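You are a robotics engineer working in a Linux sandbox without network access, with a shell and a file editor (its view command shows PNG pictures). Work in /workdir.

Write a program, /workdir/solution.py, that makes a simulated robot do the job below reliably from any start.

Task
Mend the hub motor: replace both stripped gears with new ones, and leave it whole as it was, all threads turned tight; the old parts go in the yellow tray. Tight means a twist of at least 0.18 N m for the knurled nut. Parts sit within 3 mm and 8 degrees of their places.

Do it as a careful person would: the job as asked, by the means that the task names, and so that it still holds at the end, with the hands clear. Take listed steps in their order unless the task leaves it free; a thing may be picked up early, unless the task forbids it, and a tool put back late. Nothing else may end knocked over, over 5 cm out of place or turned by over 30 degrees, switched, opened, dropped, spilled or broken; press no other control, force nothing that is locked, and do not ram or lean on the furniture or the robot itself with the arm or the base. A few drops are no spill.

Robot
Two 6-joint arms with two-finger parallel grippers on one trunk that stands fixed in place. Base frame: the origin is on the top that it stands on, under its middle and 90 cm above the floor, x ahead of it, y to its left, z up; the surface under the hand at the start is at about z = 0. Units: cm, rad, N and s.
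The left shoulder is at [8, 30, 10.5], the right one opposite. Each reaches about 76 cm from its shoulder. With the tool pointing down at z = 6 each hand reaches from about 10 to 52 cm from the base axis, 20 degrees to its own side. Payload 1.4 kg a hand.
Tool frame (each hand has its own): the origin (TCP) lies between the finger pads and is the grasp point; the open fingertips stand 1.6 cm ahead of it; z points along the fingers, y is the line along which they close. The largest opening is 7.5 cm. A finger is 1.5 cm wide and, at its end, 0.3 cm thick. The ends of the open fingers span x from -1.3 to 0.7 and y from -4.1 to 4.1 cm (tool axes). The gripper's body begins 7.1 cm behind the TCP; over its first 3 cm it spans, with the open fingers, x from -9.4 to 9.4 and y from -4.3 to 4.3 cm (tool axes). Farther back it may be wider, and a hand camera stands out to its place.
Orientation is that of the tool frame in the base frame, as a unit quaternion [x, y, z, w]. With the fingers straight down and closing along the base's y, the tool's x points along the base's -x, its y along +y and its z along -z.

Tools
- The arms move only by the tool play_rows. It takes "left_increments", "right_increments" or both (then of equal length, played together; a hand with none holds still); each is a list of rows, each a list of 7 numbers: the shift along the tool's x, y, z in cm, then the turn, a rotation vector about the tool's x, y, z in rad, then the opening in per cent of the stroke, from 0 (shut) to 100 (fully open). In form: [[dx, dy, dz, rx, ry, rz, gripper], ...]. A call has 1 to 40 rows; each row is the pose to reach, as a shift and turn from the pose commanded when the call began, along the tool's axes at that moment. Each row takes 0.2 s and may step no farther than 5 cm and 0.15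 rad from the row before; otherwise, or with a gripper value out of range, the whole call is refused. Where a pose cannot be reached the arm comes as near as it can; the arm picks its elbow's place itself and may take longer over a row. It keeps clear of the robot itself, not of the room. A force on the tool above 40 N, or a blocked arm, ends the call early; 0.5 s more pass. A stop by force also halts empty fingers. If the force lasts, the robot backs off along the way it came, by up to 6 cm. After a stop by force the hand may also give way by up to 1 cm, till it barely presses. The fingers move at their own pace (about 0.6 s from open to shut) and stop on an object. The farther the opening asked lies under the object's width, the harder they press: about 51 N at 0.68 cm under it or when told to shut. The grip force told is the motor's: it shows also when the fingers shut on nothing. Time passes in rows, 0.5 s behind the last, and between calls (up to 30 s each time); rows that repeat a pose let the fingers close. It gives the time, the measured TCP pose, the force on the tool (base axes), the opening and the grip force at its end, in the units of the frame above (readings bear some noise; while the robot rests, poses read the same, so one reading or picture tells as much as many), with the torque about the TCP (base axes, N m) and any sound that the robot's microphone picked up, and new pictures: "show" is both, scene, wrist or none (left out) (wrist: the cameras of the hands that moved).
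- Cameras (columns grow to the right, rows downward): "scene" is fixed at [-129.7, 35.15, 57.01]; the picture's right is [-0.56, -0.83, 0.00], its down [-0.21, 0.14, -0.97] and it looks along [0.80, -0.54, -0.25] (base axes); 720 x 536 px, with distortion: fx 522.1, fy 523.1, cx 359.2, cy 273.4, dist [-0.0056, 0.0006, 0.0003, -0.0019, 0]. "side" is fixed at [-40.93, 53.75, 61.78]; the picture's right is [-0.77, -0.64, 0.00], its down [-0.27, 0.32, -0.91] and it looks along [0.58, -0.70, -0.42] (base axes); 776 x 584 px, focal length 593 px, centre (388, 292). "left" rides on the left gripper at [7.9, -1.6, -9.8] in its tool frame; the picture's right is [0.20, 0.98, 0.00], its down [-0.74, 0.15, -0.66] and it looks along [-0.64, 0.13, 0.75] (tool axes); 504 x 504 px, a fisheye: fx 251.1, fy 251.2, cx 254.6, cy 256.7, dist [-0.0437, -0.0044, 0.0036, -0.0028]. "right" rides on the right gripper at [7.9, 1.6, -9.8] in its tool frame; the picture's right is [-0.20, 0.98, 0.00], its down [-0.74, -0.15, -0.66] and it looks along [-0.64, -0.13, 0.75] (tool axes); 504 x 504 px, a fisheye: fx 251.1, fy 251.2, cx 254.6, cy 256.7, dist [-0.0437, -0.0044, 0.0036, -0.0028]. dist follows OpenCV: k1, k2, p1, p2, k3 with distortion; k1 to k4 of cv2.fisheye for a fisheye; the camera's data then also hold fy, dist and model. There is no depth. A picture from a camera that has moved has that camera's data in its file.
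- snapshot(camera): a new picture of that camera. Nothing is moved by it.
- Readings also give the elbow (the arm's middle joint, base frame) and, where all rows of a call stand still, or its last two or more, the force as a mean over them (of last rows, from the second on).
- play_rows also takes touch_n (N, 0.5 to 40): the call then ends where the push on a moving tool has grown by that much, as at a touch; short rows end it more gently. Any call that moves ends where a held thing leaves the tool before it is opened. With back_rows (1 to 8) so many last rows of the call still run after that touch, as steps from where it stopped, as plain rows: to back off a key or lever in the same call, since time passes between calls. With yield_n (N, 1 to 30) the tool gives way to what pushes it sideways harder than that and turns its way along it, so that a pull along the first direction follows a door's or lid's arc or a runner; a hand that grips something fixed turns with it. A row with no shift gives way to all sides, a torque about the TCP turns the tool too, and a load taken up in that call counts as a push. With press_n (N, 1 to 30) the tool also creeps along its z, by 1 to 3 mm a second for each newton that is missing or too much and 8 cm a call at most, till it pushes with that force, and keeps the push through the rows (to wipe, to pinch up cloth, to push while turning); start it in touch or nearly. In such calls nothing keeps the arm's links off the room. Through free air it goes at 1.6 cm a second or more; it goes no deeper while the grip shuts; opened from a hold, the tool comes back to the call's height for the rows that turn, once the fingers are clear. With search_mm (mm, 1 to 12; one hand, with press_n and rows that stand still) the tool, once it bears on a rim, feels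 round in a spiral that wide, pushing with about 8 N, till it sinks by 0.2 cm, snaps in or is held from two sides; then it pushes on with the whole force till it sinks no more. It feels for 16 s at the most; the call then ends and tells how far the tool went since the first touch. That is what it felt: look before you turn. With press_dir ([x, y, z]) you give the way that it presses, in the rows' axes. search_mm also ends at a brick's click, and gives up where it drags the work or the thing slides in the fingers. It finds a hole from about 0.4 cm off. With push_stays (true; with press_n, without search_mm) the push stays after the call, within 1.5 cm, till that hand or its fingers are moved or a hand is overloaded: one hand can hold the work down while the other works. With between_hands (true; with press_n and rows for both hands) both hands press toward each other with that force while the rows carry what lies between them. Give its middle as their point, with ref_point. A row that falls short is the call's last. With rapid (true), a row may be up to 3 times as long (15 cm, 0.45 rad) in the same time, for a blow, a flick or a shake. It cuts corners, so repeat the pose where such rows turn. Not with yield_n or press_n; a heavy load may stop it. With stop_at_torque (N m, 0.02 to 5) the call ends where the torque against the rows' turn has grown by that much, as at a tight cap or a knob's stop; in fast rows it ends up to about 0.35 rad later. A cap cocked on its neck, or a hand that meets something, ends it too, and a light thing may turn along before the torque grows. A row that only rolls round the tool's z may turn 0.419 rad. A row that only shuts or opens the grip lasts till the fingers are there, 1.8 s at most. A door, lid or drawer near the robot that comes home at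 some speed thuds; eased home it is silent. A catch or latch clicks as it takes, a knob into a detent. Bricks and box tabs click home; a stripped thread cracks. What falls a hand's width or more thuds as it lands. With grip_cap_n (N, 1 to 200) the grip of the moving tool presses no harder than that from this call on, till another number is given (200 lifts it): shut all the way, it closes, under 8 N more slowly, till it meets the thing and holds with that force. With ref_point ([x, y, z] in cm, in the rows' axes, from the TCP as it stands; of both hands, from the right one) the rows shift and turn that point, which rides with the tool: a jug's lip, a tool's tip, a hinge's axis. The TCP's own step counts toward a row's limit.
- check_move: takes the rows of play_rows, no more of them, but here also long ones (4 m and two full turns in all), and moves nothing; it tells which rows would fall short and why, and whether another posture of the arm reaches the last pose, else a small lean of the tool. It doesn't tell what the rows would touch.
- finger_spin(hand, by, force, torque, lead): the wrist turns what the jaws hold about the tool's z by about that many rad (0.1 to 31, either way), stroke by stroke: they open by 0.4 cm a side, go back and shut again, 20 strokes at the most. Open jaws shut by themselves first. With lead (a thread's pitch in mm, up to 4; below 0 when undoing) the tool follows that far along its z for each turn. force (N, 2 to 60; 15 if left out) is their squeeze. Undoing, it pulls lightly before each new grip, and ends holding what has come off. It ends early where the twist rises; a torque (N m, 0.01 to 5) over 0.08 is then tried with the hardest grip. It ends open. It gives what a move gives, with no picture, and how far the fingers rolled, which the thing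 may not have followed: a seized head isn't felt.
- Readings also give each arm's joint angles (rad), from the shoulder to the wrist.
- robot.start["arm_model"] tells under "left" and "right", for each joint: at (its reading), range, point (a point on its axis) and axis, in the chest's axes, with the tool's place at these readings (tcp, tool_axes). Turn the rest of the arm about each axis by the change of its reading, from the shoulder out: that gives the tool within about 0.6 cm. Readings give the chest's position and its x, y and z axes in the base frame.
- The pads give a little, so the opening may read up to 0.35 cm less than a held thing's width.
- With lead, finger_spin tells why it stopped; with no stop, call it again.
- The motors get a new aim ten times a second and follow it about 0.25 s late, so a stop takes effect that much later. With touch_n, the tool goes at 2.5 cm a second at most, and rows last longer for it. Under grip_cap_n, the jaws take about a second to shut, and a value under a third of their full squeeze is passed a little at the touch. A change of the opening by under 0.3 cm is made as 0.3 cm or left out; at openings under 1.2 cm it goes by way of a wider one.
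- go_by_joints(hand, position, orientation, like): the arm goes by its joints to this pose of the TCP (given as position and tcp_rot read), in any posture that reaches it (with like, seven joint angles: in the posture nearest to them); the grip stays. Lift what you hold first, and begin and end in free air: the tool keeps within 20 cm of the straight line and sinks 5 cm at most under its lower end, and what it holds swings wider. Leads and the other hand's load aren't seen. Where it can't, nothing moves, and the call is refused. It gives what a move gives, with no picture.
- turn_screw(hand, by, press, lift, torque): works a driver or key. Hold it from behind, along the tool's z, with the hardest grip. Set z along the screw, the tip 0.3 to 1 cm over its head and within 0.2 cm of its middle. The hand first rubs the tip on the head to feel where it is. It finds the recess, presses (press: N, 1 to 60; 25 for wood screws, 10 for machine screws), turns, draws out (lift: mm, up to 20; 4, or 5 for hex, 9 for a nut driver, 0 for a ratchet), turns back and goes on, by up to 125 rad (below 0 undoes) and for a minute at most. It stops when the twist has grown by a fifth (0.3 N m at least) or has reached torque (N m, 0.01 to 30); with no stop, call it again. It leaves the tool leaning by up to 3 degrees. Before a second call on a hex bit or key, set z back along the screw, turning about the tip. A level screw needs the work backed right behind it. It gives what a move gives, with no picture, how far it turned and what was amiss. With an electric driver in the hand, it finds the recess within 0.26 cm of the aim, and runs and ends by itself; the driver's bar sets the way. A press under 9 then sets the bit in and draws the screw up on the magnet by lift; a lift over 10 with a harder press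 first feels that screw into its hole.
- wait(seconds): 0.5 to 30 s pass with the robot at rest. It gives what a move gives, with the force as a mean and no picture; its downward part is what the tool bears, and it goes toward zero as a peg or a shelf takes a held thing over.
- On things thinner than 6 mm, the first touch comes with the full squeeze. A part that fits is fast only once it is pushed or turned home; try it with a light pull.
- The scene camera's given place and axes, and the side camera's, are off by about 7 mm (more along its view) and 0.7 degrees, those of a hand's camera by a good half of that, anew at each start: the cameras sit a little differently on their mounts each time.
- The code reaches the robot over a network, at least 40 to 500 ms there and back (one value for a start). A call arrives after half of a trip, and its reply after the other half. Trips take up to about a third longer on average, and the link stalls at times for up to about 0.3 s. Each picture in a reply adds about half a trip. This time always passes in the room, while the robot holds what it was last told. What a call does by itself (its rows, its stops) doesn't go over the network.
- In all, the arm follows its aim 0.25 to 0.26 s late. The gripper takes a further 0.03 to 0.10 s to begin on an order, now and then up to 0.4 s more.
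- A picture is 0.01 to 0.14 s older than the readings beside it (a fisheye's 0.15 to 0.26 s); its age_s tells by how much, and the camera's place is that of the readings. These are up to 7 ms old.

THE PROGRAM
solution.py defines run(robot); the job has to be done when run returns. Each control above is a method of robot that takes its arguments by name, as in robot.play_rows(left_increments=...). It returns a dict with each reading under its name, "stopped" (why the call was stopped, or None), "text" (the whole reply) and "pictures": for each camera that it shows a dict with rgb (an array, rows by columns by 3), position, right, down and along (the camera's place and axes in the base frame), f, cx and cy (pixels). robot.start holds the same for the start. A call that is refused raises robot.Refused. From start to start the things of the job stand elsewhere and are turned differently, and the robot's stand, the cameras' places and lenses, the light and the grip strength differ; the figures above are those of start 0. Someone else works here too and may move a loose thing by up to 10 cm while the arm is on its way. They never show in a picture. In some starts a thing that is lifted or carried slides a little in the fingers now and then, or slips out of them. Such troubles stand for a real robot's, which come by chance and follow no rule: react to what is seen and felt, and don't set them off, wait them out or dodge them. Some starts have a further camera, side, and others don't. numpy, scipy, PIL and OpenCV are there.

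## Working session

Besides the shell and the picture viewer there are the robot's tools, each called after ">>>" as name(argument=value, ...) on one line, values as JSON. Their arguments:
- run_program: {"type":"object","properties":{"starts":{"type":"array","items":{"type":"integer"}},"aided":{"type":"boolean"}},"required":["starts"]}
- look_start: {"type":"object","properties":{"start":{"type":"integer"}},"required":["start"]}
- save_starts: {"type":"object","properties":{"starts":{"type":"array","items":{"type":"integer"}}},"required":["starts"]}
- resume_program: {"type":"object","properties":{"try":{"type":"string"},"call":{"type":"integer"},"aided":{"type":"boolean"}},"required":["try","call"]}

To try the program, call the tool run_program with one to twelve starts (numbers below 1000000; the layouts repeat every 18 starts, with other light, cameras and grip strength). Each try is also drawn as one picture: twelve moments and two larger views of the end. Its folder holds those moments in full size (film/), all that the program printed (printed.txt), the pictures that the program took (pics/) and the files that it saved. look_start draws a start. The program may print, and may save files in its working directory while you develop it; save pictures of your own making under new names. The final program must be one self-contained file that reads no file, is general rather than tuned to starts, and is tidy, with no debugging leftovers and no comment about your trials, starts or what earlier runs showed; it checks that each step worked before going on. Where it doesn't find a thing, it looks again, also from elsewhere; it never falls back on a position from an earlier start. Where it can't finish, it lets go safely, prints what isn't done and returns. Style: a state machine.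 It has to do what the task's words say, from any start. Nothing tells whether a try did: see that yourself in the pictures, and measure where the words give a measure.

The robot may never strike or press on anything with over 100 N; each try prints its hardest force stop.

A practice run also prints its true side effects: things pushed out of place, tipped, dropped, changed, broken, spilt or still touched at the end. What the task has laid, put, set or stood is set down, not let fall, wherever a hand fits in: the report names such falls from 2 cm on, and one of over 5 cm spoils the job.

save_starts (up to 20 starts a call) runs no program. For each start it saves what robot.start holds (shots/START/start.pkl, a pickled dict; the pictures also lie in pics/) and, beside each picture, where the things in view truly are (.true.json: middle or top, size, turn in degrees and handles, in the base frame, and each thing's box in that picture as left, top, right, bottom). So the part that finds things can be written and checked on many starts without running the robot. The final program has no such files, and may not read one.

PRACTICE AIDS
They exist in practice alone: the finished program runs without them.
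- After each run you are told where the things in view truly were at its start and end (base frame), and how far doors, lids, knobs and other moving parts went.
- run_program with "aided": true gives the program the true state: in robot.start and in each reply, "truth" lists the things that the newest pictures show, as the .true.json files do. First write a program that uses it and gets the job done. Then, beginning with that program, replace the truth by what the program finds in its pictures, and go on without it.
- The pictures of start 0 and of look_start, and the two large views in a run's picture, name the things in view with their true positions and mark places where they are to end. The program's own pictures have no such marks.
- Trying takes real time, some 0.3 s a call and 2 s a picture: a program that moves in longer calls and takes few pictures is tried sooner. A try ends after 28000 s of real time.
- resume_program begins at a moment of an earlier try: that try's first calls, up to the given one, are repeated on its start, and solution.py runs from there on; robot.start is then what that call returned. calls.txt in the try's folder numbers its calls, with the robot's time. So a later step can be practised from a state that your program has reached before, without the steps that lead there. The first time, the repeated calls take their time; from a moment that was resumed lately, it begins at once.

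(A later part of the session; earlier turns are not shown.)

```bash
cd /workdir/dev && cat src/i_room.py src/j_parts.py src/h_seeing.py src/d_chain.py
```

```text
# ---------------------------------------------------------------- the room round the hand

BOARD = 1.2         # height of the work board over the bench
ARM_FOOT = 6.5      # radius of the arm's foot
PAD = np.array([0.1, 0.0, 0.9])     # the point between the pads that a part's axis goes through
# A finger from its root to its tip: z, x of its back, its thickness.
FINGER_PROFILE = np.array([[-5.0, -5.0, 2.3], [-3.3, -4.1, 1.55], [-1.5, -3.2, 0.78], [TIP, -0.45, 0.3]])
BODY_POINTS = np.array([[x, y, z] for x in (-9.4, 9.4) for y in (-4.3, -2, 0, 2, 4.3) for z in (-7.1, -11.5)]
                       + [[-9.0, 0.0, -20.0]])


def box_distance(*beyond):
    """Distance from a box, given how far points lie beyond it along each axis; negative inside."""
    beyond = np.stack(beyond, -1)
    return norm(np.maximum(beyond, 0)) + np.minimum(beyond.max(-1), 0)


def gripper_distance(points, opening):
    """Distance of points, in tool axes, from the fingers, the gripper's body and the wrist."""
    x, y, z = points[:, 0], np.abs(points[:, 1]), points[:, 2]
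    back, thick = (np.interp(z, FINGER_PROFILE[:, 0], FINGER_PROFILE[:, k]) for k in (1, 2))
    fingers = box_distance(np.maximum(back - x, x - 0.7), np.maximum(opening / 2 - y, y - opening / 2 - thick), z - TIP)
    body = box_distance(np.abs(x) - 9.4, y - 4.3, np.abs(z + 9.3) - 2.2)
    wrist = box_distance(np.hypot(x + 4.4, y) - 4.5, z + 11.5)
    return np.minimum(fingers, np.minimum(body, wrist))


class Thing:
    """Something that stands in the room or is held; pose is None while it is not known where it is."""

    def __init__(self, name, shape, colour=None, pose=None):
        self.name, self.shape, self.colour, self.pose = name, shape, colour, pose


class Wall:
    """The upright sheet behind the motor, as the plane that most of the map's points near it lie on."""

    def __init__(self, feature_map, motor):
        points = feature_map.points[np.trace(feature_map.covariance, axis1=1, axis2=2) < 1]
        away = norm((points - motor)[:, :2])
        points = points[(points[:, 2] > motor[2] + 4) & (away > 8) & (away < 35)]
        self.frame, on_it = None, points[:0]
        for a, b, c in np.random.default_rng(0).choice(points, (300, 3)) if len(points) > 30 else ():
            normal = unit(np.cross(b - a, c - a))
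            near = points[np.abs((points - a) @ normal) < 0.5]
            if abs(normal[2]) < 0.5 and norm(normal) > 0.5 and len(near) > max(len(on_it), 25):
                on_it = near
        if len(on_it):
            middle = on_it.mean(0)
            normal = np.linalg.svd(on_it - middle, full_matrices=False)[2][2]
            normal *= np.sign((motor - middle) @ normal)
            along = unit(np.cross(UP, normal))
            self.frame = Pose(middle, np.stack([along, np.cross(normal, along), normal], 1))
            self.ends = np.percentile(self.frame.into(on_it)[:, 0], [0, 100]) + [-4, 4]

    def distance(self, points):
        """How far points lie before the wall or beside it; negative behind it."""
        if self.frame is None:
            return np.full(points.shape[:-1], 99.0)
        local = self.frame.into(points)
        return box_distance(np.abs(local[..., 0] - self.ends.mean()) - np.ptp(self.ends) / 2, local[..., 2])


class Room:
    """What is known to stand near the motor; finds free ways, free spots and lost things."""

    def __init__(self, hand, views, foot):
        self.hand, self.foot, self.bench = hand, foot, foot[2]
        self.wall = Wall(hand.map, foot)
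        self.things = []
        self.grid = plan_grid(at_height(hand.shoulder + [20, 0, 0], self.bench), 45)
        self.bare = cv2.distanceTransform(plain_cells(views, self.grid).astype(np.uint8), cv2.DIST_L2, 5) * CELL

    def others(self, thing):
        return [(other.shape, other.pose) for other in self.things if other is not thing and other.pose]

    def obstacles(self, thing):
        return np.vstack([pose.out(shape.skin) for shape, pose in self.others(thing)])

    def clearance(self, obstacles, tool, opening, load=None):
        """The least gap between the hand, with its load (shape, pose in the hand) if any, and all else."""
        local = tool.into(obstacles[norm(obstacles - tool.p) < 18])
        body = tool.out(BODY_POINTS)
        gaps = [gripper_distance(local, opening), self.wall.distance(body), body[:, 2] - self.bench - BOARD,
                norm((body - self.hand.shoulder)[:, :2]) - ARM_FOOT]
        if load:
            shape, hold = load
            near = hold.into(local)
            gaps += [box_distance(norm(near[:, :2]) - shape.radius, np.abs(near[:, 2] - shape.height / 2) - shape.height / 2),
                     self.wall.distance((tool @ hold).out(shape.skin))]
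        return np.concatenate(gaps).min()

    def travel(self, goal, opening=None, thing=None, hold=None):
        """Swings the hand, with the thing that it holds if any, to the goal by the lowest way that is clear."""
        hand, load = self.hand, (thing.shape, hold) if hold else None
        obstacles = self.obstacles(thing if hold else None)
        lowest = np.vstack([[0, 0, TIP], *([hold.out(thing.shape.skin)] if hold else [])])
        widths = {hand.width, hand.width if opening is None else opening}

        def gap(tool):
            return min(tool.out(lowest)[:, 2].min() - self.bench - BOARD,
                       *(self.clearance(obstacles, tool, width, load) for width in widths))

        ends = [(end, gap(end)) for end in (hand.aim, goal)]
        last, best, most = hand.joints_near(goal), None, -np.inf
        for height, inward in sorted(itertools.product((0, 9, 12, 15, 18, 21), (0, 5)), key=sum):
            vias = [end.moved(inward * unit(at_height(hand.shoulder - end.p, 0))).raised(max(0, self.bench + height - end.p[2]))
                    for end, _ in ends]
            orders = self._swing([hand.order, *map(hand.joints_near, vias), last])
            tools = [hand.pose_at(q) for q in orders]
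            spare = min(gap(tool) - min(2.0, *(there - 0.2 + 0.15 * norm(tool.p - end.p) for end, there in ends))
                        for tool in tools)
            if spare > most:
                best, most = orders, spare
            if spare >= 0:
                break
        dev.note("travel", height, inward, most, [there for _, there in ends])  # dev
        if most < -0.8:
            raise Setback("no clear way was found")
        hand.play_orders(best, opening)

    def _swing(self, stops):
        """Orders along straight lines in joint space, with a short rest at each stop."""
        orders = []
        for a, b in zip(stops, stops[1:]):
            way = self.hand.pose_at(a).way_to(self.hand.pose_at(b))
            count = int(np.ceil(max(norm(way[:3]) / 2.2, np.abs(b - a).sum() / 0.14) - 0.02))
            orders += [*np.linspace(a, b, count + 1)[1:], b] if count else []
        return orders or stops[-1:]

    def free_spot(self, thing):
        """A bare spot on the bench before the arm, with room for the thing and for the hand round it."""
        radius, near = thing.shape.radius, at_height(self.hand.shoulder + [26, 4, 0], self.bench)
        room = np.min([self.bare, self.wall.distance(self.grid) - 4, norm(self.grid - self.foot) - 18], 0) - radius
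        for shape, pose in self.others(thing):
            room = np.minimum(room, norm((self.grid - pose.p)[..., :2]) - shape.radius - radius)
        reach = norm((self.grid - self.hand.shoulder)[..., :2])
        score = np.minimum(room, 5) - 0.12 * norm(self.grid - near) - np.maximum(np.abs(reach - 30) - 5, 0)
        best = np.unravel_index(np.where(room > 1.5, score, -np.inf).argmax(), score.shape)
        if room[best] <= 1.5:
            raise Setback(f"there is no free spot for the {thing.name}")
        return self.grid[best]

    def spot(self, thing, views):
        """The thing's pose as the views show it, or None."""
        shape, others, motor = thing.shape, self.others(thing), self.foot
        grids = []
        for level in 0, BOARD, 6.6, 7.6, 9.4, 11.4:
            on_motor = level > BOARD
            grid = plan_grid(motor + (level + shape.height / 2) * UP, 9 if on_motor else 55)
            off_axis, reach = (norm((grid - point)[..., :2]) for point in (motor, self.hand.shoulder))
            grids.append((grid, ((off_axis < 6.5) == on_motor) & (reach > 12) & (reach < 66) & (self.wall.distance(grid) > 1)))
        places = [place for place in likely_places(shape, thing.colour, views, grids)
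                  if not any(other is shape and norm(pose.into(place) - other.height / 2 * UP) < 2 for other, pose in others)]
        best, most = None, 0.56
        for place in places[:4]:
            pose, share, used = fit_anyhow(shape, views, place, others)
            dev.note("spot", thing.name, place, pose and pose.p, pose and pose.tilt / DEG, share, pose and colour_error(shape, pose, used, thing.colour, others))  # dev
            if share > most and colour_error(shape, pose, used, thing.colour, others) < 1.4:
                best, most = pose if pose.tilt > 5 * DEG else Pose(pose.p, turn_z(pose.yaw)), share
            if most > 0.68:
                break
        return best


# ---------------------------------------------------------------- the parts, and how to hold them

GEAR_SEAT = 5.4     # height of a gear's underside on its pin
THREAD_TOP = 12.35  # height of the nut's underside where it meets the thread
PITCH = 0.175
MOST_ROLL = 100 * DEG


class Part(Thing):
    """A part of the motor. seat is its place in the shell's frame; it is threaded on up to entry above that."""

    def __init__(self, name, shape, colour, grip, squeeze, seat=None, entry=None):
        super().__init__(name, shape, colour)
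        self.grip, self.squeeze, self.seat, self.entry = grip, squeeze, seat, entry
        self.opening = 2 * shape.hub + 1.2
        self.bad_grasps = []

    def grasp(self, facing, lean):
        """The tool's pose, in the part's frame, that holds it by its hub."""
        axes = turn_z(facing) @ turn([0, -lean, 0]) @ POINTING_DOWN
        return Pose(self.grip * UP - axes @ PAD, axes)


def gear_seat(pin):
    """A gear's place on a pin, turned so that it meshes with the ring."""
    angle = bearing(PINS[pin])
    ring_tooth = wrap(-angle * RING_TEETH / (2 * np.pi), 1)
    return Pose(PINS[pin] + GEAR_SEAT * UP, turn_z(angle + GEAR.period * (0.5 + ring_tooth)))


def way_out(pose, motor):
    """The poses through which a part is lifted till it is clear of the axle, of its pin or of the bench."""
    place = motor.into(pose.p)
    if norm(place[:2]) < 0.8:
        return [pose.raised(max(AXLE_TOP + 1.1 - place[2], 0.5))]
    if norm(place[:2]) < 5:
        clear = pose.raised(max(PIN_TOP + 1.2 - place[2], 1.5))
        return [clear, clear.moved(2 * unit(at_height(pose.p - motor.p, 0)) + 0.6 * UP)]
    return [pose.raised(4.5)]


def best_grasp(room, part, motor, seat=None, seat_roll=0.0):
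    """The grasp with the most room for the hand where the part is and, if given, at its seat."""
    hand, obstacles = room.hand, room.obstacles(part)
    steps = 4 * PLANET_TEETH if part.shape in (GEAR, OLD_GEAR) else 48
    facings = np.arange(steps) * 2 * np.pi / steps

    def worth(pose, grasp, wanted_roll):
        tool = pose @ grasp
        roll = hand.roll_of(tool)
        if abs(roll) > MOST_ROLL + 5 * DEG:
            return -np.inf
        gap = min(room.clearance(obstacles, tool, width) for width in (2 * part.shape.hub, part.opening))
        return min(2 * gap, 0.5 + gap, 1.3 + 0.2 * gap, 2) - 0.3 * (roll - wanted_roll) ** 2 if gap > -0.2 else -np.inf

    @functools.cache
    def in_reach(pose, facing, lean):
        grasp = part.grasp(facings[facing], lean)
        return hand.reaches(way_out(pose, motor)[-1].raised(0.5) @ grasp, pose @ grasp)

    options = []
    for lean in np.array([0, 4, 8, 12, 16, 21, 27, -6, -12]) * DEG:
        here = [worth(part.pose, part.grasp(facing, lean), 0) - 3 * abs(lean)
                - sum(np.exp(-(wrap(facing - bad) / 0.3) ** 2) for bad in part.bad_grasps) for facing in facings]
        if seat is None:
            options += [(here[i], lean, i, None) for i in range(steps)]
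            continue
        there = [worth(seat, part.grasp(facing, lean), seat_roll) for facing in facings]
        stride = round(steps * (part.shape.period or 0) / (2 * np.pi)) or 1
        keep_yaw = 0 if part.shape in (GEAR, NUT) else 3
        options += [(here[i] + there[j] - keep_yaw * abs(wrap(facings[i] - facings[j])), lean, i, j)
                    for i in range(steps) for j in range(i % stride, steps, stride)]
    for score, lean, i, j in sorted((option for option in options if option[0] > -np.inf), key=lambda option: -option[0]):
        if (seat is None or in_reach(seat, j, lean)) and in_reach(part.pose, i, lean):
            dev.note("grasp", part.name, score, "lean", lean / DEG, "rolls", hand.roll_of(part.pose @ part.grasp(facings[i], lean)) / DEG, seat and hand.roll_of(seat @ part.grasp(facings[j], lean)) / DEG)  # dev
            return part.grasp(facings[i], lean), 0.0 if seat is None else facings[j] - facings[i]
    raise Setback(f"there is no way to hold the {part.name}")


# ---------------------------------------------------------------- finding things

HELD_FAST = 1e-4    # the spread of what a fit must not change
CELL = 0.25         # size of a cell in a plan of the bench


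def colour_error(shape, pose, views, colour, screens=()):
    """The tint_error that three quarters of the thing's top keep under, as the views show it."""
    points = pose.out(circle(0.75 * shape.hub, shape.top)[:, :3])
    errors = np.concatenate([tint_error(view.colours(view.project(points)), colour)[in_sight(view, points, screens)]
                             for view in views])
    return np.percentile(errors, 75) if len(errors) else np.inf


def in_sight(view, points, screens=()):
    seen = view.shows(view.project(points))
    for shape, place in screens:
        seen &= ~shape.hides(place.into(points), place.into(view.pose.p))
    return seen


def plan_grid(centre, half):
    steps = np.arange(-half, half, CELL)
    return np.stack(np.meshgrid(centre[0] + steps, centre[1] + steps, [centre[2]], indexing="ij"), -1)[:, :, 0]


def from_above(view, grid):
    """The view's colours on a level grid, and the cells that it shows from near enough and steeply enough."""
    uv, way = view.project(grid), view.pose.p - grid
    return view.colours(uv), view.shows(uv) & (norm(way) < 50) & (way[..., 2] > 0.4 * norm(way))


def ring_mean(values, shown, inner, outer):
    """For each cell, the mean of the shown values in a ring round it, and the share of the ring that is shown."""
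    off = np.hypot(*np.mgrid[-int(outer / CELL):int(outer / CELL) + 1, -int(outer / CELL):int(outer / CELL) + 1]) * CELL
    ring = ((off >= inner) & (off <= outer)).astype(np.float32)
    total, share = (cv2.filter2D(np.float32(a), -1, ring / ring.sum(), borderType=cv2.BORDER_CONSTANT)
                    for a in (values * shown, shown))
    return total / np.maximum(share, 0.05), share


def likely_places(shape, colour, views, grids):
    """The places, best first, where a patch of the thing's size and colour stands out in the views.

    grids: pairs of a level grid and a mask of the cells where the thing's middle may be.
    """
    peaks = []
    for grid, allowed in grids:
        total, count = np.zeros((2, *allowed.shape))
        for view in views:
            rgb, shown = from_above(view, grid)
            unlike = np.minimum(norm(log_colour(rgb) - log_colour(colour)), 1.3) + (tint_error(rgb, colour) > 1.2)
            within, seen = ring_mean(unlike, shown, 0.3 * shape.radius, 0.75 * shape.radius)
            around, _ = ring_mean(np.minimum(unlike, 1.3), shown, 1.1 * shape.radius, 1.1 * shape.radius + 1)
            total += (around - within) * (seen > 0.6)
            count += seen > 0.6
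        score = total / (count + 0.5) * allowed
        best = (score == cv2.dilate(score, np.ones((9, 9)))) & (score > 0.08)
        peaks += zip(score[best], grid[best])
    places = []
    for _, place in sorted(peaks, key=lambda peak: -peak[0]):
        if all(norm((place - other)[:2]) > 1.2 * shape.radius for other in places):
            places.append(place)
    return places


def fit_anyhow(shape, views, middle, screens):
    """Fits a thing whose middle is about known: upright first, then leaning. Gives pose, share and the views used."""
    rim = circle(0.8 * shape.radius, 0)[:, :3] + middle
    views = sorted((view for view in views if in_sight(view, rim, screens).mean() > 0.5),
                   key=lambda view: norm(view.pose.p - middle))[:4]
    best, most = None, 0
    if len(views) < 2:
        return best, most, views
    yaws = np.arange(0, shape.period or 1e-3, 0.4 if shape is TRAY else 0.15)
    spread = [0.4, 0.4, 0.5, *[HELD_FAST if shape is TRAY else 0.08] * 2, 0.1 if shape.period else HELD_FAST]
    reaches = (12, 7, 4, 3, 2) if shape.radius > 5 else (7, 4, 3, 2)
    for leans in [np.zeros(3)], 0.55 * heading(np.arange(6) * np.pi / 3):
        for lean, yaw in itertools.product(leans, yaws):
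            guess = Pose(middle, turn(lean) @ turn_z(yaw)) @ Pose(-shape.height / 2 * UP)
            pose, share = shape.fit(views, guess, spread, reaches, screens=screens)
            if share > most:
                best, most = pose, share
        if most > 0.7 or shape is TRAY:
            break
    return (*shape.fit(views, best, spread, screens=screens), views) if best else (best, most, views)


def plain_cells(views, grid):
    """The cells of a level grid where the views show a bare, even top; specks do not count."""
    plain, count = np.zeros((2, *grid.shape[:2]))
    for view in views:
        rgb, shown = from_above(view, grid)
        image = log_colour(cv2.medianBlur(np.float32(rgb), 5))
        change = norm(cv2.morphologyEx(image, cv2.MORPH_GRADIENT, np.ones((3, 3))))
        plain += shown & (change < 0.13)
        count += shown
    _, labels, stats, _ = cv2.connectedComponentsWithStats(np.uint8(plain <= 0.6 * count))
    return (labels == 0) | (stats[labels, cv2.CC_STAT_AREA] * CELL ** 2 < 4)


# ---------------------------------------------------------------- the arm's kinematics

JOINTS = [0, 1, 3, 4, 5, 6]
LINK_WEIGHTS = np.array([0.0, 13.7, 9.8, 4.4, 3.9, 6.9])


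class Chain:
    """Kinematics as the motors read them, and a fitted model of where the tool truly is."""

    # The errors: each joint's offset, sag and slack, the base's shift and lean, the tool's shift.
    SPREAD = np.r_[[0.03] * 6, [0.0, 0.002, 0.003, 0.005, 0.012, 0.02], [0.0005] * 6, [1.5] * 3, [0.02] * 3, [0.1] * 3]
    USUAL = np.r_[[0.0] * 6, [0.0, 0.001, 0.002, 0.004, 0.011, 0.012], [-0.0026] + [-0.0003] * 5, [0.0] * 9]

    def __init__(self, start, side):
        model = start["arm_model"][side]
        chest = Pose(start["chest position"], orthonormal(np.array(start["chest axes"], float).T))
        self.rest = np.array(model["at"])[JOINTS]
        self.limits = np.array(model["range"])[JOINTS]
        self.pivots = chest.out(np.array(model["point"])[JOINTS])
        self.axes = unit(np.array(model["axis"])[JOINTS]) @ chest.R.T
        self.tool = chest @ Pose(model["tcp"], orthonormal(np.array(model["tool_axes"], float).T))
        self.errors = self.USUAL.copy()

    def forward(self, q):
        """The tool's pose, and the joints' axes and pivots."""
        frame, axes, pivots = Pose(np.zeros(3)), [], []
        for axis, pivot, angle in zip(self.axes, self.pivots, q - self.rest):
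            axes.append(frame.R @ axis)
            pivots.append(frame.out(pivot))
            rotation = turn(axis * angle)
            frame = frame @ Pose(pivot - rotation @ pivot, rotation)
        return frame @ self.tool, np.array(axes), np.array(pivots)

    def read(self, q):
        return self.forward(q)[0]

    def jacobian(self, q):
        pose, axes, pivots = self.forward(q)
        return np.vstack([np.cross(axes, pose.p - pivots).T, axes.T])

    def gravity(self, q):
        """Rough torques of the links' weights on the joints, in N m."""
        pose, axes, pivots = self.forward(q)
        middles = np.array([pivots[1], pivots[1:3].mean(0), pivots[2:4].mean(0), pivots[4], pivots[5], pose.out([0, 0, -10])])
        levers = np.cross(middles - pivots[:, None], -UP)
        return (np.einsum("jlk,jk->jl", levers, axes) * np.triu(np.ones((6, 6)))) @ LINK_WEIGHTS / 100

    def true(self, q, play, errors=None):
        """Where the tool truly is; play tells for each joint (-1 to 1) which way it moved last."""
        e = self.errors if errors is None else errors
        pose = self.read(q + e[:6] + e[6:12] * self.gravity(q) + e[12:18] * play) @ Pose(e[24:])
        lean = turn(e[21:24])
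        return Pose(self.pivots[0] + e[18:21] + lean @ (pose.p - self.pivots[0]), lean @ pose.R)

    def solve(self, goal, q, model):
        """Joint angles near q for which model(q) is the goal; at a joint's end the place wins over the turn."""
        low, high = self.limits[:, 0] + 0.012, self.limits[:, 1] - 0.012
        weight = np.repeat([1.0, 2.0], 3)
        for _ in range(30):
            jacobian, miss = self.jacobian(q) * weight[:, None], model(q).way_to(goal) * weight
            step = np.linalg.solve(jacobian.T @ jacobian + 1e-4 * np.eye(6), jacobian.T @ miss)
            jacobian *= ~((q <= low) & (step < 0) | (q >= high) & (step > 0))
            step = np.linalg.solve(jacobian.T @ jacobian + 1e-4 * np.eye(6), jacobian.T @ miss)
            q = np.clip(q + step * min(1, 0.4 / (np.abs(step).max() + 1e-9)), low, high)
            if np.abs(step).max() < 2e-4:
                break
        return q
```

```bash
cd /workdir/dev && cat src/g_shapes.py src/b_camera.py devtools.py full.py build.py log.sh ed.py lib.py v.py
```

```text
# ---------------------------------------------------------------- the parts' shapes

ALWAYS, NEAR, FAR = 0, 1, -1
PIN_CIRCLE, PIN_TOP, AXLE_TOP = 3.0, 7.9, 12.9
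PLANET_TEETH, RING_TEETH = 14, 38
RED, BLUE, PALE = (200, 35, 30), (20, 70, 150), (235, 232, 222)
YELLOW, BROWN = (225, 180, 50), (165, 110, 55)


def log_colour(rgb):
    return np.log(np.maximum(rgb, 0) + 15.0)


def tint_error(rgb, colour):
    """How far colours lie from the given one, whatever their brightness; up to 1 counts as alike."""
    seen, wanted = (c - c.mean(-1, keepdims=True) for c in (log_colour(rgb), log_colour(colour)))
    along = (seen - wanted) @ unit(wanted)
    across = norm(seen - wanted - along[..., None] * unit(wanted))
    return np.hypot(along / (0.22 + 0.4 * norm(wanted)), across / (0.15 + 0.15 * norm(wanted)))


def circle(radius, z, side=ALWAYS, sign=0, middle=(0, 0, 0), hollow=False):
    """Edge points, each as a row: place, direction along, direction out of the material, side, sign.

    side tells whether an edge counts always, or only where its wall faces the camera (NEAR) or not (FAR);
    sign is 1 where the material is brighter than what lies beside it, and 0 where it may be either.
    """
    count = int(np.clip(14 * radius + 8, 10, 60))
    angles = np.arange(count) * 2 * np.pi / count
    return np.c_[np.add(middle, radius * heading(angles) + z * UP), heading(angles + np.pi / 2),
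                 heading(angles) * (-1 if hollow else 1), np.tile([side, sign], (count, 1))]


def rectangle(half_x, half_y, z, side):
    """Edge points on the sides of a rectangle."""
    rows = []
    for angle, (ahead, beside) in zip(np.arange(4) * np.pi / 2, [(half_x, half_y), (half_y, half_x)] * 2):
        outward, along = turn_z(angle).T[:2]
        rows += [[*(ahead * outward + share * beside * along + z * UP), *along, *outward, side, 1]
                 for share in np.linspace(-0.85, 0.85, 12)]
    return np.array(rows)


def flanks(count, root, tip, z, side, sign=1):
    """Edge points on the flanks of teeth; root and tip are each a radius and half the tooth's width there."""
    rows = []
    for angle in np.arange(count) * 2 * np.pi / count:
        for hand in (-1, 1):
            start, end = (turn_z(angle) @ [radius, hand * half, z] for radius, half in (root, tip))
            along = unit(end - start)
            outward = np.cross(UP, along) * hand * np.sign(tip[0] - root[0])
            rows += [[*(start + share * (end - start)), *along, *outward, side, sign] for share in (0.4, 0.7)]
    return np.array(rows)


class Shape:
    """A thing as a stack of drums (radius, bottom, top) about its z axis, and the edges by which it is seen.

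    period is the turn after which it looks the same (None: any turn); skin holds points all over its outside.
    """

    def __init__(self, drums, edges, period=None):
        self.drums, self.edges, self.period = np.array(drums, float), np.vstack(edges), period
        self.hub, self.shoulder, self.top = self.drums[-1]
        self.skin = np.vstack([self.edges] + [circle(radius, z) for radius, bottom, top in self.drums
                                              for z in np.linspace(bottom, top, int(top - bottom) + 2)])[:, :3]
        self.radius, self.height = norm(self.skin[:, :2]).max(), self.skin[:, 2].max()

    def image(self, view):
        """The picture in which its edges are sought."""
        return view.rgb.astype(np.float32)

    def hides(self, points, eye):
        """Which points (in the part's frame) lie behind it for the eye."""
        way = eye - points
        hidden = np.zeros(len(points), bool)
        nearest = -(points[:, :2] * way[:, :2]).sum(1) / ((way[:, :2] ** 2).sum(1) + 1e-9)
        for radius, bottom, top in self.drums:
            ends = np.sort((np.array([bottom + 0.03, top - 0.03]) - points[:, 2:]) / (way[:, 2:] + 1e-9), 1)
            share = np.clip(nearest, np.maximum(ends[:, 0], 0), ends[:, 1])
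            hidden |= (ends[:, 1] > 0) & (norm((points + share[:, None] * way)[:, :2]) < radius - 0.05)
        return hidden

    def outline(self, pose, view, screens=()):
        """The part's edges for fit_outline; screens are (shape, pose) of things that may stand before it."""
        points, along, outward, (side, sign) = self.edges[:, :3], self.edges[:, 3:6], self.edges[:, 6:9], self.edges[:, 9:].T
        eye = pose.into(view.pose.p)
        facing = (outward * unit(eye - points)).sum(1)
        counts = np.select([side == NEAR, side == FAR], [facing > 0.15, facing < 0.05], True) & ~self.hides(points, eye)
        counts &= (eye[2] > points[:, 2]) | (facing > 0)
        for shape, place in screens:
            counts &= ~shape.hides(place.into(pose.out(points)), place.into(view.pose.p))
        seen = view.pose.inverse() @ pose
        return seen.out(points), along @ seen.R.T, outward @ seen.R.T, counts, sign

    def fit(self, views, pose, spread, reaches=(4, 3, 2, 1.5), axes=None, screens=()):
        """The pose that fits the pictures, and the share of the edges found. spread: shifts and turns in the axes."""
        axes = np.eye(3) if axes is None else axes
        grip = Pose([0, 0, (self.shoulder + self.height) / 2])

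        def placed(x):
            return (pose @ grip).moved(axes @ x[:3], axes @ x[3:]) @ grip.inverse()

        x, share, count = fit_outline(views, lambda x, view: self.outline(placed(x), view, screens), spread, reaches,
                                      [self.image(view) for view in views])
        return placed(x), share if count >= 12 else 0.0


class YellowShape(Shape):
    """A thing that is seen by the border of its colour alone."""

    def image(self, view):
        return np.float32(100 * np.clip(2 - tint_error(view.rgb, YELLOW), 0, 1.2))


PINS = PIN_CIRCLE * heading(np.arange(3) * 2 * np.pi / 3)
NUT = Shape([(1.45, 0, 1.06)], [circle(1.45, 1.06), circle(1.45, 0, NEAR), circle(0.6, 1.06, hollow=True)])
SPACER = Shape([(1.17, 0, 1.0)], [circle(1.15, 1.0), circle(1.17, 0, NEAR), circle(0.65, 1.0, hollow=True)])
COVER = Shape([(5.8, 0, 1.6), (COVER_FACE, 1.6, 2.4), (1.82, 2.4, 3.6)],
              [circle(COVER_FACE, 2.4), circle(5.8, 0, NEAR), circle(1.82, 3.62), circle(0.65, 3.62, hollow=True)])
RETAINER = Shape([(3.9, 0, 0.3), (1.22, 0.3, 1.3)],
                 [circle(3.9, 0.3, FAR), circle(3.9, 0, NEAR), circle(1.22, 1.3), circle(1.22, 0.3, NEAR),
                  circle(0.65, 1.3, hollow=True)] + [circle(0.42, 0.3, middle=pin, hollow=True) for pin in PINS],
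                 2 * np.pi / 3)
GEAR, OLD_GEAR = (Shape([(1.45, 0, 1.0), (1.0, 1.0, 2.0)],
                        [circle(1.0, 2.0), circle(0.4, 2.0, sign=1, hollow=True),
                         flanks(PLANET_TEETH, (1.45, 0.22), (1.95, 0.07), 1.0, FAR, sign)],
                        2 * np.pi / PLANET_TEETH) for sign in (1, 0))
AXLE = Shape([(0.62, 6.4, AXLE_TOP)], [circle(0.6, z) for z in np.arange(7, AXLE_TOP, 0.4)])
RIM = Shape([(6.2, 1.6, 5.4)], [circle(5.8, 6.8, FAR), circle(5.1, 6.8, hollow=True)])
SHELL = Shape(RIM.drums, [RIM.edges, flanks(RING_TEETH, (5.05, 0.22), (4.5, 0.08), 6.4, ALWAYS)], 2 * np.pi / RING_TEETH)
HUBS = Shape([(0.7, 6.4, AXLE_TOP)], [circle(radius, 7.4, middle=pin, hollow=hollow) for pin in PINS
                                  for radius, hollow in ((1.0, False), (0.4, True))], 2 * np.pi / 3)
TRAY_FLOOR = (5.9, 4.4)     # half its length and width
TRAY = YellowShape([(4.5, 0, 0.4)], [rectangle(6.5, 5.0, 3.0, FAR), rectangle(6.5, 5.0, 0, NEAR)], np.pi)


# ---------------------------------------------------------------- pictures

class View:
    """A picture of the hand's fisheye camera, with the camera's pose."""

    def __init__(self, picture):
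        self.rgb = np.asarray(picture["rgb"], np.uint8)
        self.focal = np.array([picture["f"], picture.get("fy", picture["f"])])
        self.centre = np.array([picture["cx"], picture["cy"]])
        self.bend = np.array(picture["dist"][:4], float)
        axes = np.stack([picture["right"], picture["down"], picture["along"]], 1)
        self.told = Pose(picture["position"], orthonormal(axes))
        self.pose = self.told
        self.hidden = np.zeros(self.rgb.shape[:2], bool)

    def _stretch(self, angle):
        s, k = angle * angle, self.bend
        return 1 + s * (k[0] + s * (k[1] + s * (k[2] + s * k[3])))

    def pixels(self, local):
        """Where points, given in the camera's frame, show."""
        off = np.hypot(local[..., 0], local[..., 1]) + 1e-12
        angle = np.minimum(np.arctan2(off, local[..., 2]), 1.4)
        return local[..., :2] * (angle * self._stretch(angle) / off)[..., None] * self.focal + self.centre

    def project(self, points):
        return self.pixels(self.pose.into(points))

    def slopes(self, local):
        """Derivatives of pixels() by the points."""
        return np.stack([self.pixels(local + d) - self.pixels(local - d) for d in np.eye(3) * 1e-3], -1) / 2e-3

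    def local_rays(self, uv):
        flat = (np.asarray(uv, float) - self.centre) / self.focal
        angle = off = norm(flat)
        for _ in range(10):
            angle = off / self._stretch(np.minimum(angle, 1.4))
        return np.concatenate([unit(flat) * np.sin(angle)[..., None], np.cos(angle)[..., None]], -1)

    def rays(self, uv):
        return self.local_rays(uv) @ self.pose.R.T

    def on_level(self, uv, z):
        """Where the rays through these pixels meet the level z."""
        rays = self.rays(uv)
        return self.pose.p + rays * ((z - self.pose.p[2]) / np.minimum(rays[..., 2], -1e-3))[..., None]

    def shows(self, uv):
        """Which pixels lie in the picture's circle and are not behind the gripper."""
        rows, columns = self.hidden.shape
        inside = norm(uv - self.centre) < 0.485 * columns
        inside &= (uv > 2).all(-1) & (uv < [columns - 3, rows - 3]).all(-1)
        index = np.where(inside[..., None], uv + 0.5, 0).astype(int)
        return inside & ~self.hidden[index[..., 1], index[..., 0]]

    def colours(self, uv, image=None):
        image = self.rgb.astype(np.float32) if image is None else image
        grid = np.asarray(uv, np.float32)
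        flat = grid.reshape(-1, 2)
        spare = -len(flat) % 512
        rows = np.concatenate([flat, np.zeros((spare, 2), np.float32)]).reshape(-1, 512, 2)
        taken = cv2.remap(image, rows[..., 0], rows[..., 1], cv2.INTER_CUBIC)
        return taken.reshape(len(flat) + spare, -1)[:len(flat)].reshape(grid.shape[:-1] + image.shape[2:])


def find_edges(image, view, uv, normals, reach, sign):
    """The offset, along each normal, of the best edge near it. sign 1: the image falls along the normal."""
    offsets = np.arange(-reach - 2, reach + 2.01, 0.5)
    profile = view.colours(uv[:, None] + offsets[:, None] * normals[:, None], image)
    slope = 2 * gaussian_filter1d(profile.reshape(len(uv), len(offsets), -1), 1.2, axis=1, order=1)
    strength = norm(slope) * (slope.sum(2) * sign[:, None] <= 0)
    nearness = np.exp(-0.5 * (offsets / (reach + 0.5)) ** 2)
    best = (strength * nearness)[:, 3:-3].argmax(1) + 3
    before, peak, after = (strength[np.arange(len(uv)), best + k] for k in (-1, 0, 1))
    found = (peak >= before) & (peak >= after) & (peak > 5)
    return offsets[best] + 0.25 * (before - after) / np.minimum(before - 2 * peak + after, -1e-6), found


def fit_outline(views, outline, spread, reaches, images=None, noise=0.5):
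    """Fits the parameters of an outline to the edges in the views.

    outline(parameters, view) gives, in the camera's frame, points and the directions along and out of the
    outline at them, then which of them count and each edge's sign. spread is the parameters' prior, round zero.
    Returns the parameters, the share of the points that lie on an edge, and their number.
    """
    spread = np.asarray(spread, float)
    images = images or [view.rgb.astype(np.float32) for view in views]
    x = np.zeros(len(spread))
    for reach in reaches:
        seen, counted = [], 0
        for view, image in zip(views, images):
            points, along, outward, counts, sign = outline(x * spread, view)
            uv = view.pixels(points)
            tangents = unit(view.pixels(points + 0.01 * along) - uv)
            normals = tangents[:, ::-1] * [1, -1]
            normals *= np.where(((view.pixels(points + 0.01 * outward) - uv) * normals).sum(1) < 0, -1, 1)[:, None]
            counts = counts & view.shows(uv)
            offset, found = find_edges(image, view, uv, normals, reach, sign)
            found &= counts
            counted += counts.sum()
            seen.append((view, found, (uv + normals * offset[:, None])[found], normals[found]))

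        def residuals(x):
            return np.concatenate([((view.pixels(outline(x * spread, view)[0][found]) - uv) * normals).sum(1)
                                   for view, found, uv, normals in seen]) / noise

        x = gauss_newton(residuals, x, 3, max(0.6, reach / 4) / noise)
    on_edge = int((np.abs(residuals(x)) * noise < 0.9).sum())
    return x * spread, on_edge / max(counted, 1), on_edge
import pickle, os, copy, time
np.set_printoptions(suppress=True, precision=2, linewidth=220)
class Dev:
    def __init__(s): s.calls=0; s.f=None; s.views=[]; s.t=0; s.truth=None; s.quiet=False; s.keep={}
    def note(s,*a):
        if s.quiet: return print(*a)
        if s.f is None: s.f=open('dev.txt','a')
        print(f'[{s.calls} {s.t:.0f}s]',*[round(float(x),3) if isinstance(x,(float,np.floating)) else x for x in a],file=s.f,flush=True)
    def motion(s,h,r):
        e=h.aim.way_to(h.pose)
        extra={k:v for k,v in r.items() if not k.startswith(('left_','right_','chest','left joints','right joints')) and k not in ('stopped','text','time_s','pictures','truth')}
        s.note('  at',h.pose.p,'lag',e[:3]*10,np.degrees(e[3:]).round(1),'F',h.force,'Tz',h.torque[2],'w',h.width,h.squeeze,h.stopped or '',extra or '')
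    def view(s,v):
        v.number=len(s.views); v.call=s.calls; v.truth=s.truth; s.views.append(v); s.note('  view',v.number)
    def pack(s,o):
        return pickle.dumps(o)
    def dump(s):
        with open('views.pkl','wb') as f: pickle.dump([flat(v) for v in s.views],f)
        with open('keep.pkl','wb') as f: pickle.dump(flat(s.keep),f)
    def checkpoint(s,job,name=''):
        with open(f'state_{s.calls}.pkl','wb') as f: pickle.dump(flat(job),f)
        s.note('CHECKPOINT',s.calls,name)
    def state(s,job,state):
        s.note('STATE',state.__name__,job.part.name if job.part else '', job.steps[0][1] if job.steps else '')
        if state.__name__=='choose' and job.room: s.checkpoint(job)
    def restore(s,path,robot):
        s.calls=int(path.split('_')[-1][:-4]); return unflat(pickle.load(open(path,'rb')),robot)
def flat(o,memo=None):
    memo={} if memo is None else memo
    if isinstance(o,Recorder): return {'__robot':1}
    if isinstance(o,Shape): return {'__shape':next(k for k,v in globals().items() if v is o and k.isupper())}
    if isinstance(o,(Thing,Hand)):
        if id(o) not in memo: memo[id(o)]={'__class':type(o).__name__}; memo[id(o)]['d']=flat(o.__dict__,memo)
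        return memo[id(o)]
    if isinstance(o,dict): return {k:flat(v,memo) for k,v in o.items()}
    if isinstance(o,(list,tuple)): return type(o)(flat(v,memo) for v in o)
    if callable(o) and hasattr(o,'__self__'): return {'__method':o.__name__}
    if type(o).__name__ in globals() and hasattr(o,'__dict__'): return {'__class':type(o).__name__,'d':flat(o.__dict__,memo)}
    return o
def unflat(o,robot=None,memo=None):
    memo={} if memo is None else memo
    if isinstance(o,dict):
        if '__robot' in o: return robot
        if '__shape' in o: return globals()[o['__shape']]
        if id(o) in memo: return memo[id(o)]
        if '__class' in o:
            x=memo[id(o)]=object.__new__(globals()[o['__class']]); x.__dict__.update(unflat(o['d'],robot,memo)); return x
        return {k:unflat(v,robot,memo) for k,v in o.items()}
    if isinstance(o,(list,tuple)): return type(o)(unflat(v,robot,memo) for v in o)
    return o
class Recorder:
    def __init__(s,robot): s._r=robot; s.start=robot.start; s.Refused=robot.Refused
    def __getattr__(s,name):
        f=getattr(s._r,name)
        def call(**k):
            r=f(**k); dev.calls+=1; dev.t=r.get('time_s',dev.t)
            if r.get('truth'): dev.truth=r['truth']
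            return r
        return call
def truth_of(name,truth=None):
    t=truth or dev.truth or []
    if isinstance(t,dict): t=t.get('things',[])
    return [{k:v for k,v in x.items() if k not in('box','name')} for x in t if name in x['name']]
dev=Dev()
import traceback
RESUME=None
def run(robot):
    robot=Recorder(robot)
    try:
        job=dev.restore(RESUME,robot) if RESUME else Job(robot)
        job.run()
    except Exception:
        dev.note('CRASH',traceback.format_exc()); print(traceback.format_exc()[-600:])
    finally:
        dev.dump()
import sys,glob,re
# build.py dev <script>  |  build.py final
src=''.join(open(f).read() for f in sorted(glob.glob('/workdir/dev/src/*.py')))
if sys.argv[1]=='final':
    out=''.join(l for l in src.splitlines(True) if not l.rstrip().endswith('# dev'))
else:
    out=src+'\n'+open('/workdir/dev/devtools.py').read()+'\n'+open(sys.argv[2]).read()
    for a in sys.argv[3:]: out+='\n'+a+'\n'
compile(out,'solution.py','exec')
open('/workdir/solution.py','w').write(out)
#!/bin/bash
# log.sh run [from-call [to-call]] : the dev log without motions
awk -v a=${2:-0} -v b=${3:-99999} '{n=substr($1,2)+0} n>=a&&n<=b' /workdir/runs/$1/dev.txt | grep -vE "\]   at |\]   view|\] look |CHECKPOINT|STATE (choose|step_done)|motor\?" | sed -E 's/ +/ /g; s/\[ /[/g; s/np.float64//g' | cut -c1-190
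def sub(f,a,b):
    f='/workdir/dev/'+f; s=open(f).read(); assert s.count(a)==1,(f,a,s.count(a)); open(f,'w').write(s.replace(a,b))
def cut(f,a,b,new=''):
    f='/workdir/dev/'+f; s=open(f).read(); assert s.count(a)==1,(f,a,s.count(a)); i=s.index(a); j=s.index(b,i) if b else len(s); open(f,'w').write(s[:i]+new+s[j:])
import glob,pickle,time,os
_here='/workdir/dev/src/'
for _f in sorted(glob.glob(_here+'*.py')): exec(compile(open(_f).read(),_f,'exec'))
np.set_printoptions(suppress=True,precision=3,linewidth=200)
from PIL import Image
def save(im,name='m'): Image.fromarray(np.ascontiguousarray(im)).save(f'/workdir/pics/{name}.png')
def grid(ims,cols):
    h=max(i.shape[0] for i in ims); w=max(i.shape[1] for i in ims); rows=(len(ims)+cols-1)//cols
    W=np.zeros((h*rows,w*cols,3),np.uint8)
    for k,i in enumerate(ims): W[(k//cols)*h:(k//cols)*h+i.shape[0],(k%cols)*w:(k%cols)*w+i.shape[1]]=i
    return W
def overlay(view,uv,s=4,box=None,col=(0,255,0),centre=None,text=None):
    uv=np.asarray(uv).reshape(-1,2)
    im=cv2.resize(view.rgb,None,fx=s,fy=s,interpolation=cv2.INTER_CUBIC)
    for u in (uv+.5)*s-.5: cv2.circle(im,(int(round(u[0])),int(round(u[1]))),1,col,-1)
    if box:
        c=(uv.min(0)+uv.max(0))/2*s if centre is None else np.array(centre)*s
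        im=cv2.getRectSubPix(im,(box,box),(float(c[0]),float(c[1])))
    im=np.ascontiguousarray(im[::-1,::-1])
    if text: cv2.putText(im,str(text),(4,16),0,.5,(255,255,0),1)
    return im
exec(compile(open('/workdir/dev/devtools.py').read(),'devtools','exec')); dev.quiet=True
def rundir(run): return run if '/' in run else f'/workdir/runs/{run}' if os.path.isdir(f'/workdir/runs/{run}') else sorted(glob.glob(f'/workdir/runs/{run}*'))[-1]
def load_views(run): return unflat(pickle.load(open(rundir(run)+'/views.pkl','rb')))
def load_state(run,n=None):
    fs=sorted(glob.glob(rundir(run)+'/state_*.pkl'),key=lambda f:int(f.split('_')[-1][:-4]))
    return unflat(pickle.load(open(fs[-1] if n is None else rundir(run)+f'/state_{n}.pkl','rb')))
def rect(v,c,half,step,R=np.eye(3)):
    g=np.arange(half,-half,-step); X,Y=np.meshgrid(g,g,indexing='ij'); G=np.stack([X,Y,0*X],-1)@R.T+c
    return v.colours(v.project(G)).clip(0,255).astype(np.uint8)
def circle_fit(V,c,r,z,arc=None,reach=(3,2,2,1.5),sign=0,n=48,sp=(.1,.1,.2,.15)):
    a=np.arange(n)*2*np.pi/n
    def ol(x,v):
        cc=np.array([c[0]+x[0],c[1]+x[1],z+x[2]]); h=heading(a); ok=np.ones(n,bool)
        near=h@unit(at_height(v.pose.p-cc,0))
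        if arc=='near': ok=near>.2
        if arc=='far': ok=near<-.0
        return v.pose.into(cc+h*(r+x[3])),heading(a+np.pi/2)@v.pose.R,h@v.pose.R,ok,np.full(n,sign)
    x,s,k=fit_outline(V,ol,sp,reach)
    return np.array([c[0]+x[0],c[1]+x[1],z+x[2],r+x[3]]),s
def show(v,shape,pose,s=5,box=400,screens=(),text=None):
    p,_,_,ok,_=shape.outline(pose,v,screens); uv=v.pixels(p); ok=ok&v.shows(uv)
    return overlay(v,uv[ok],s,box,centre=v.project(pose.out([0,0,shape.height/2+(3.7 if shape is SHELL else 0)])),text=text)
def tilt(P): return np.degrees(np.arccos(np.clip(P.R[2,2],-1,1)))
def yaw(P): return np.degrees(bearing(P.R[:,0]))
from lib import *
import sys
# v.py run numbers [box scale cols] : crops round the fingertips
V=load_views(sys.argv[1]); ns=eval('['+sys.argv[2]+']') if sys.argv[2]!='all' else range(len(V))
box=int(sys.argv[3]) if len(sys.argv)>3 else 504; s=float(sys.argv[4]) if len(sys.argv)>4 else .8; cols=int(sys.argv[5]) if len(sys.argv)>5 else 4
ims=[]
for n in ns:
    v=V[n]; c=(252,252) if box>=500 else (254,205)
    im=cv2.getRectSubPix(v.rgb,(box,box),(c[0]-.5,c[1]-.5))[::-1,::-1]
    im=np.ascontiguousarray(cv2.resize(im,None,fx=s,fy=s,interpolation=cv2.INTER_CUBIC if s>1 else cv2.INTER_AREA)); cv2.putText(im,str(v.number),(4,16),0,.6,(255,255,0),2); ims.append(im)
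save(grid(ims,min(cols,len(ims))))
```

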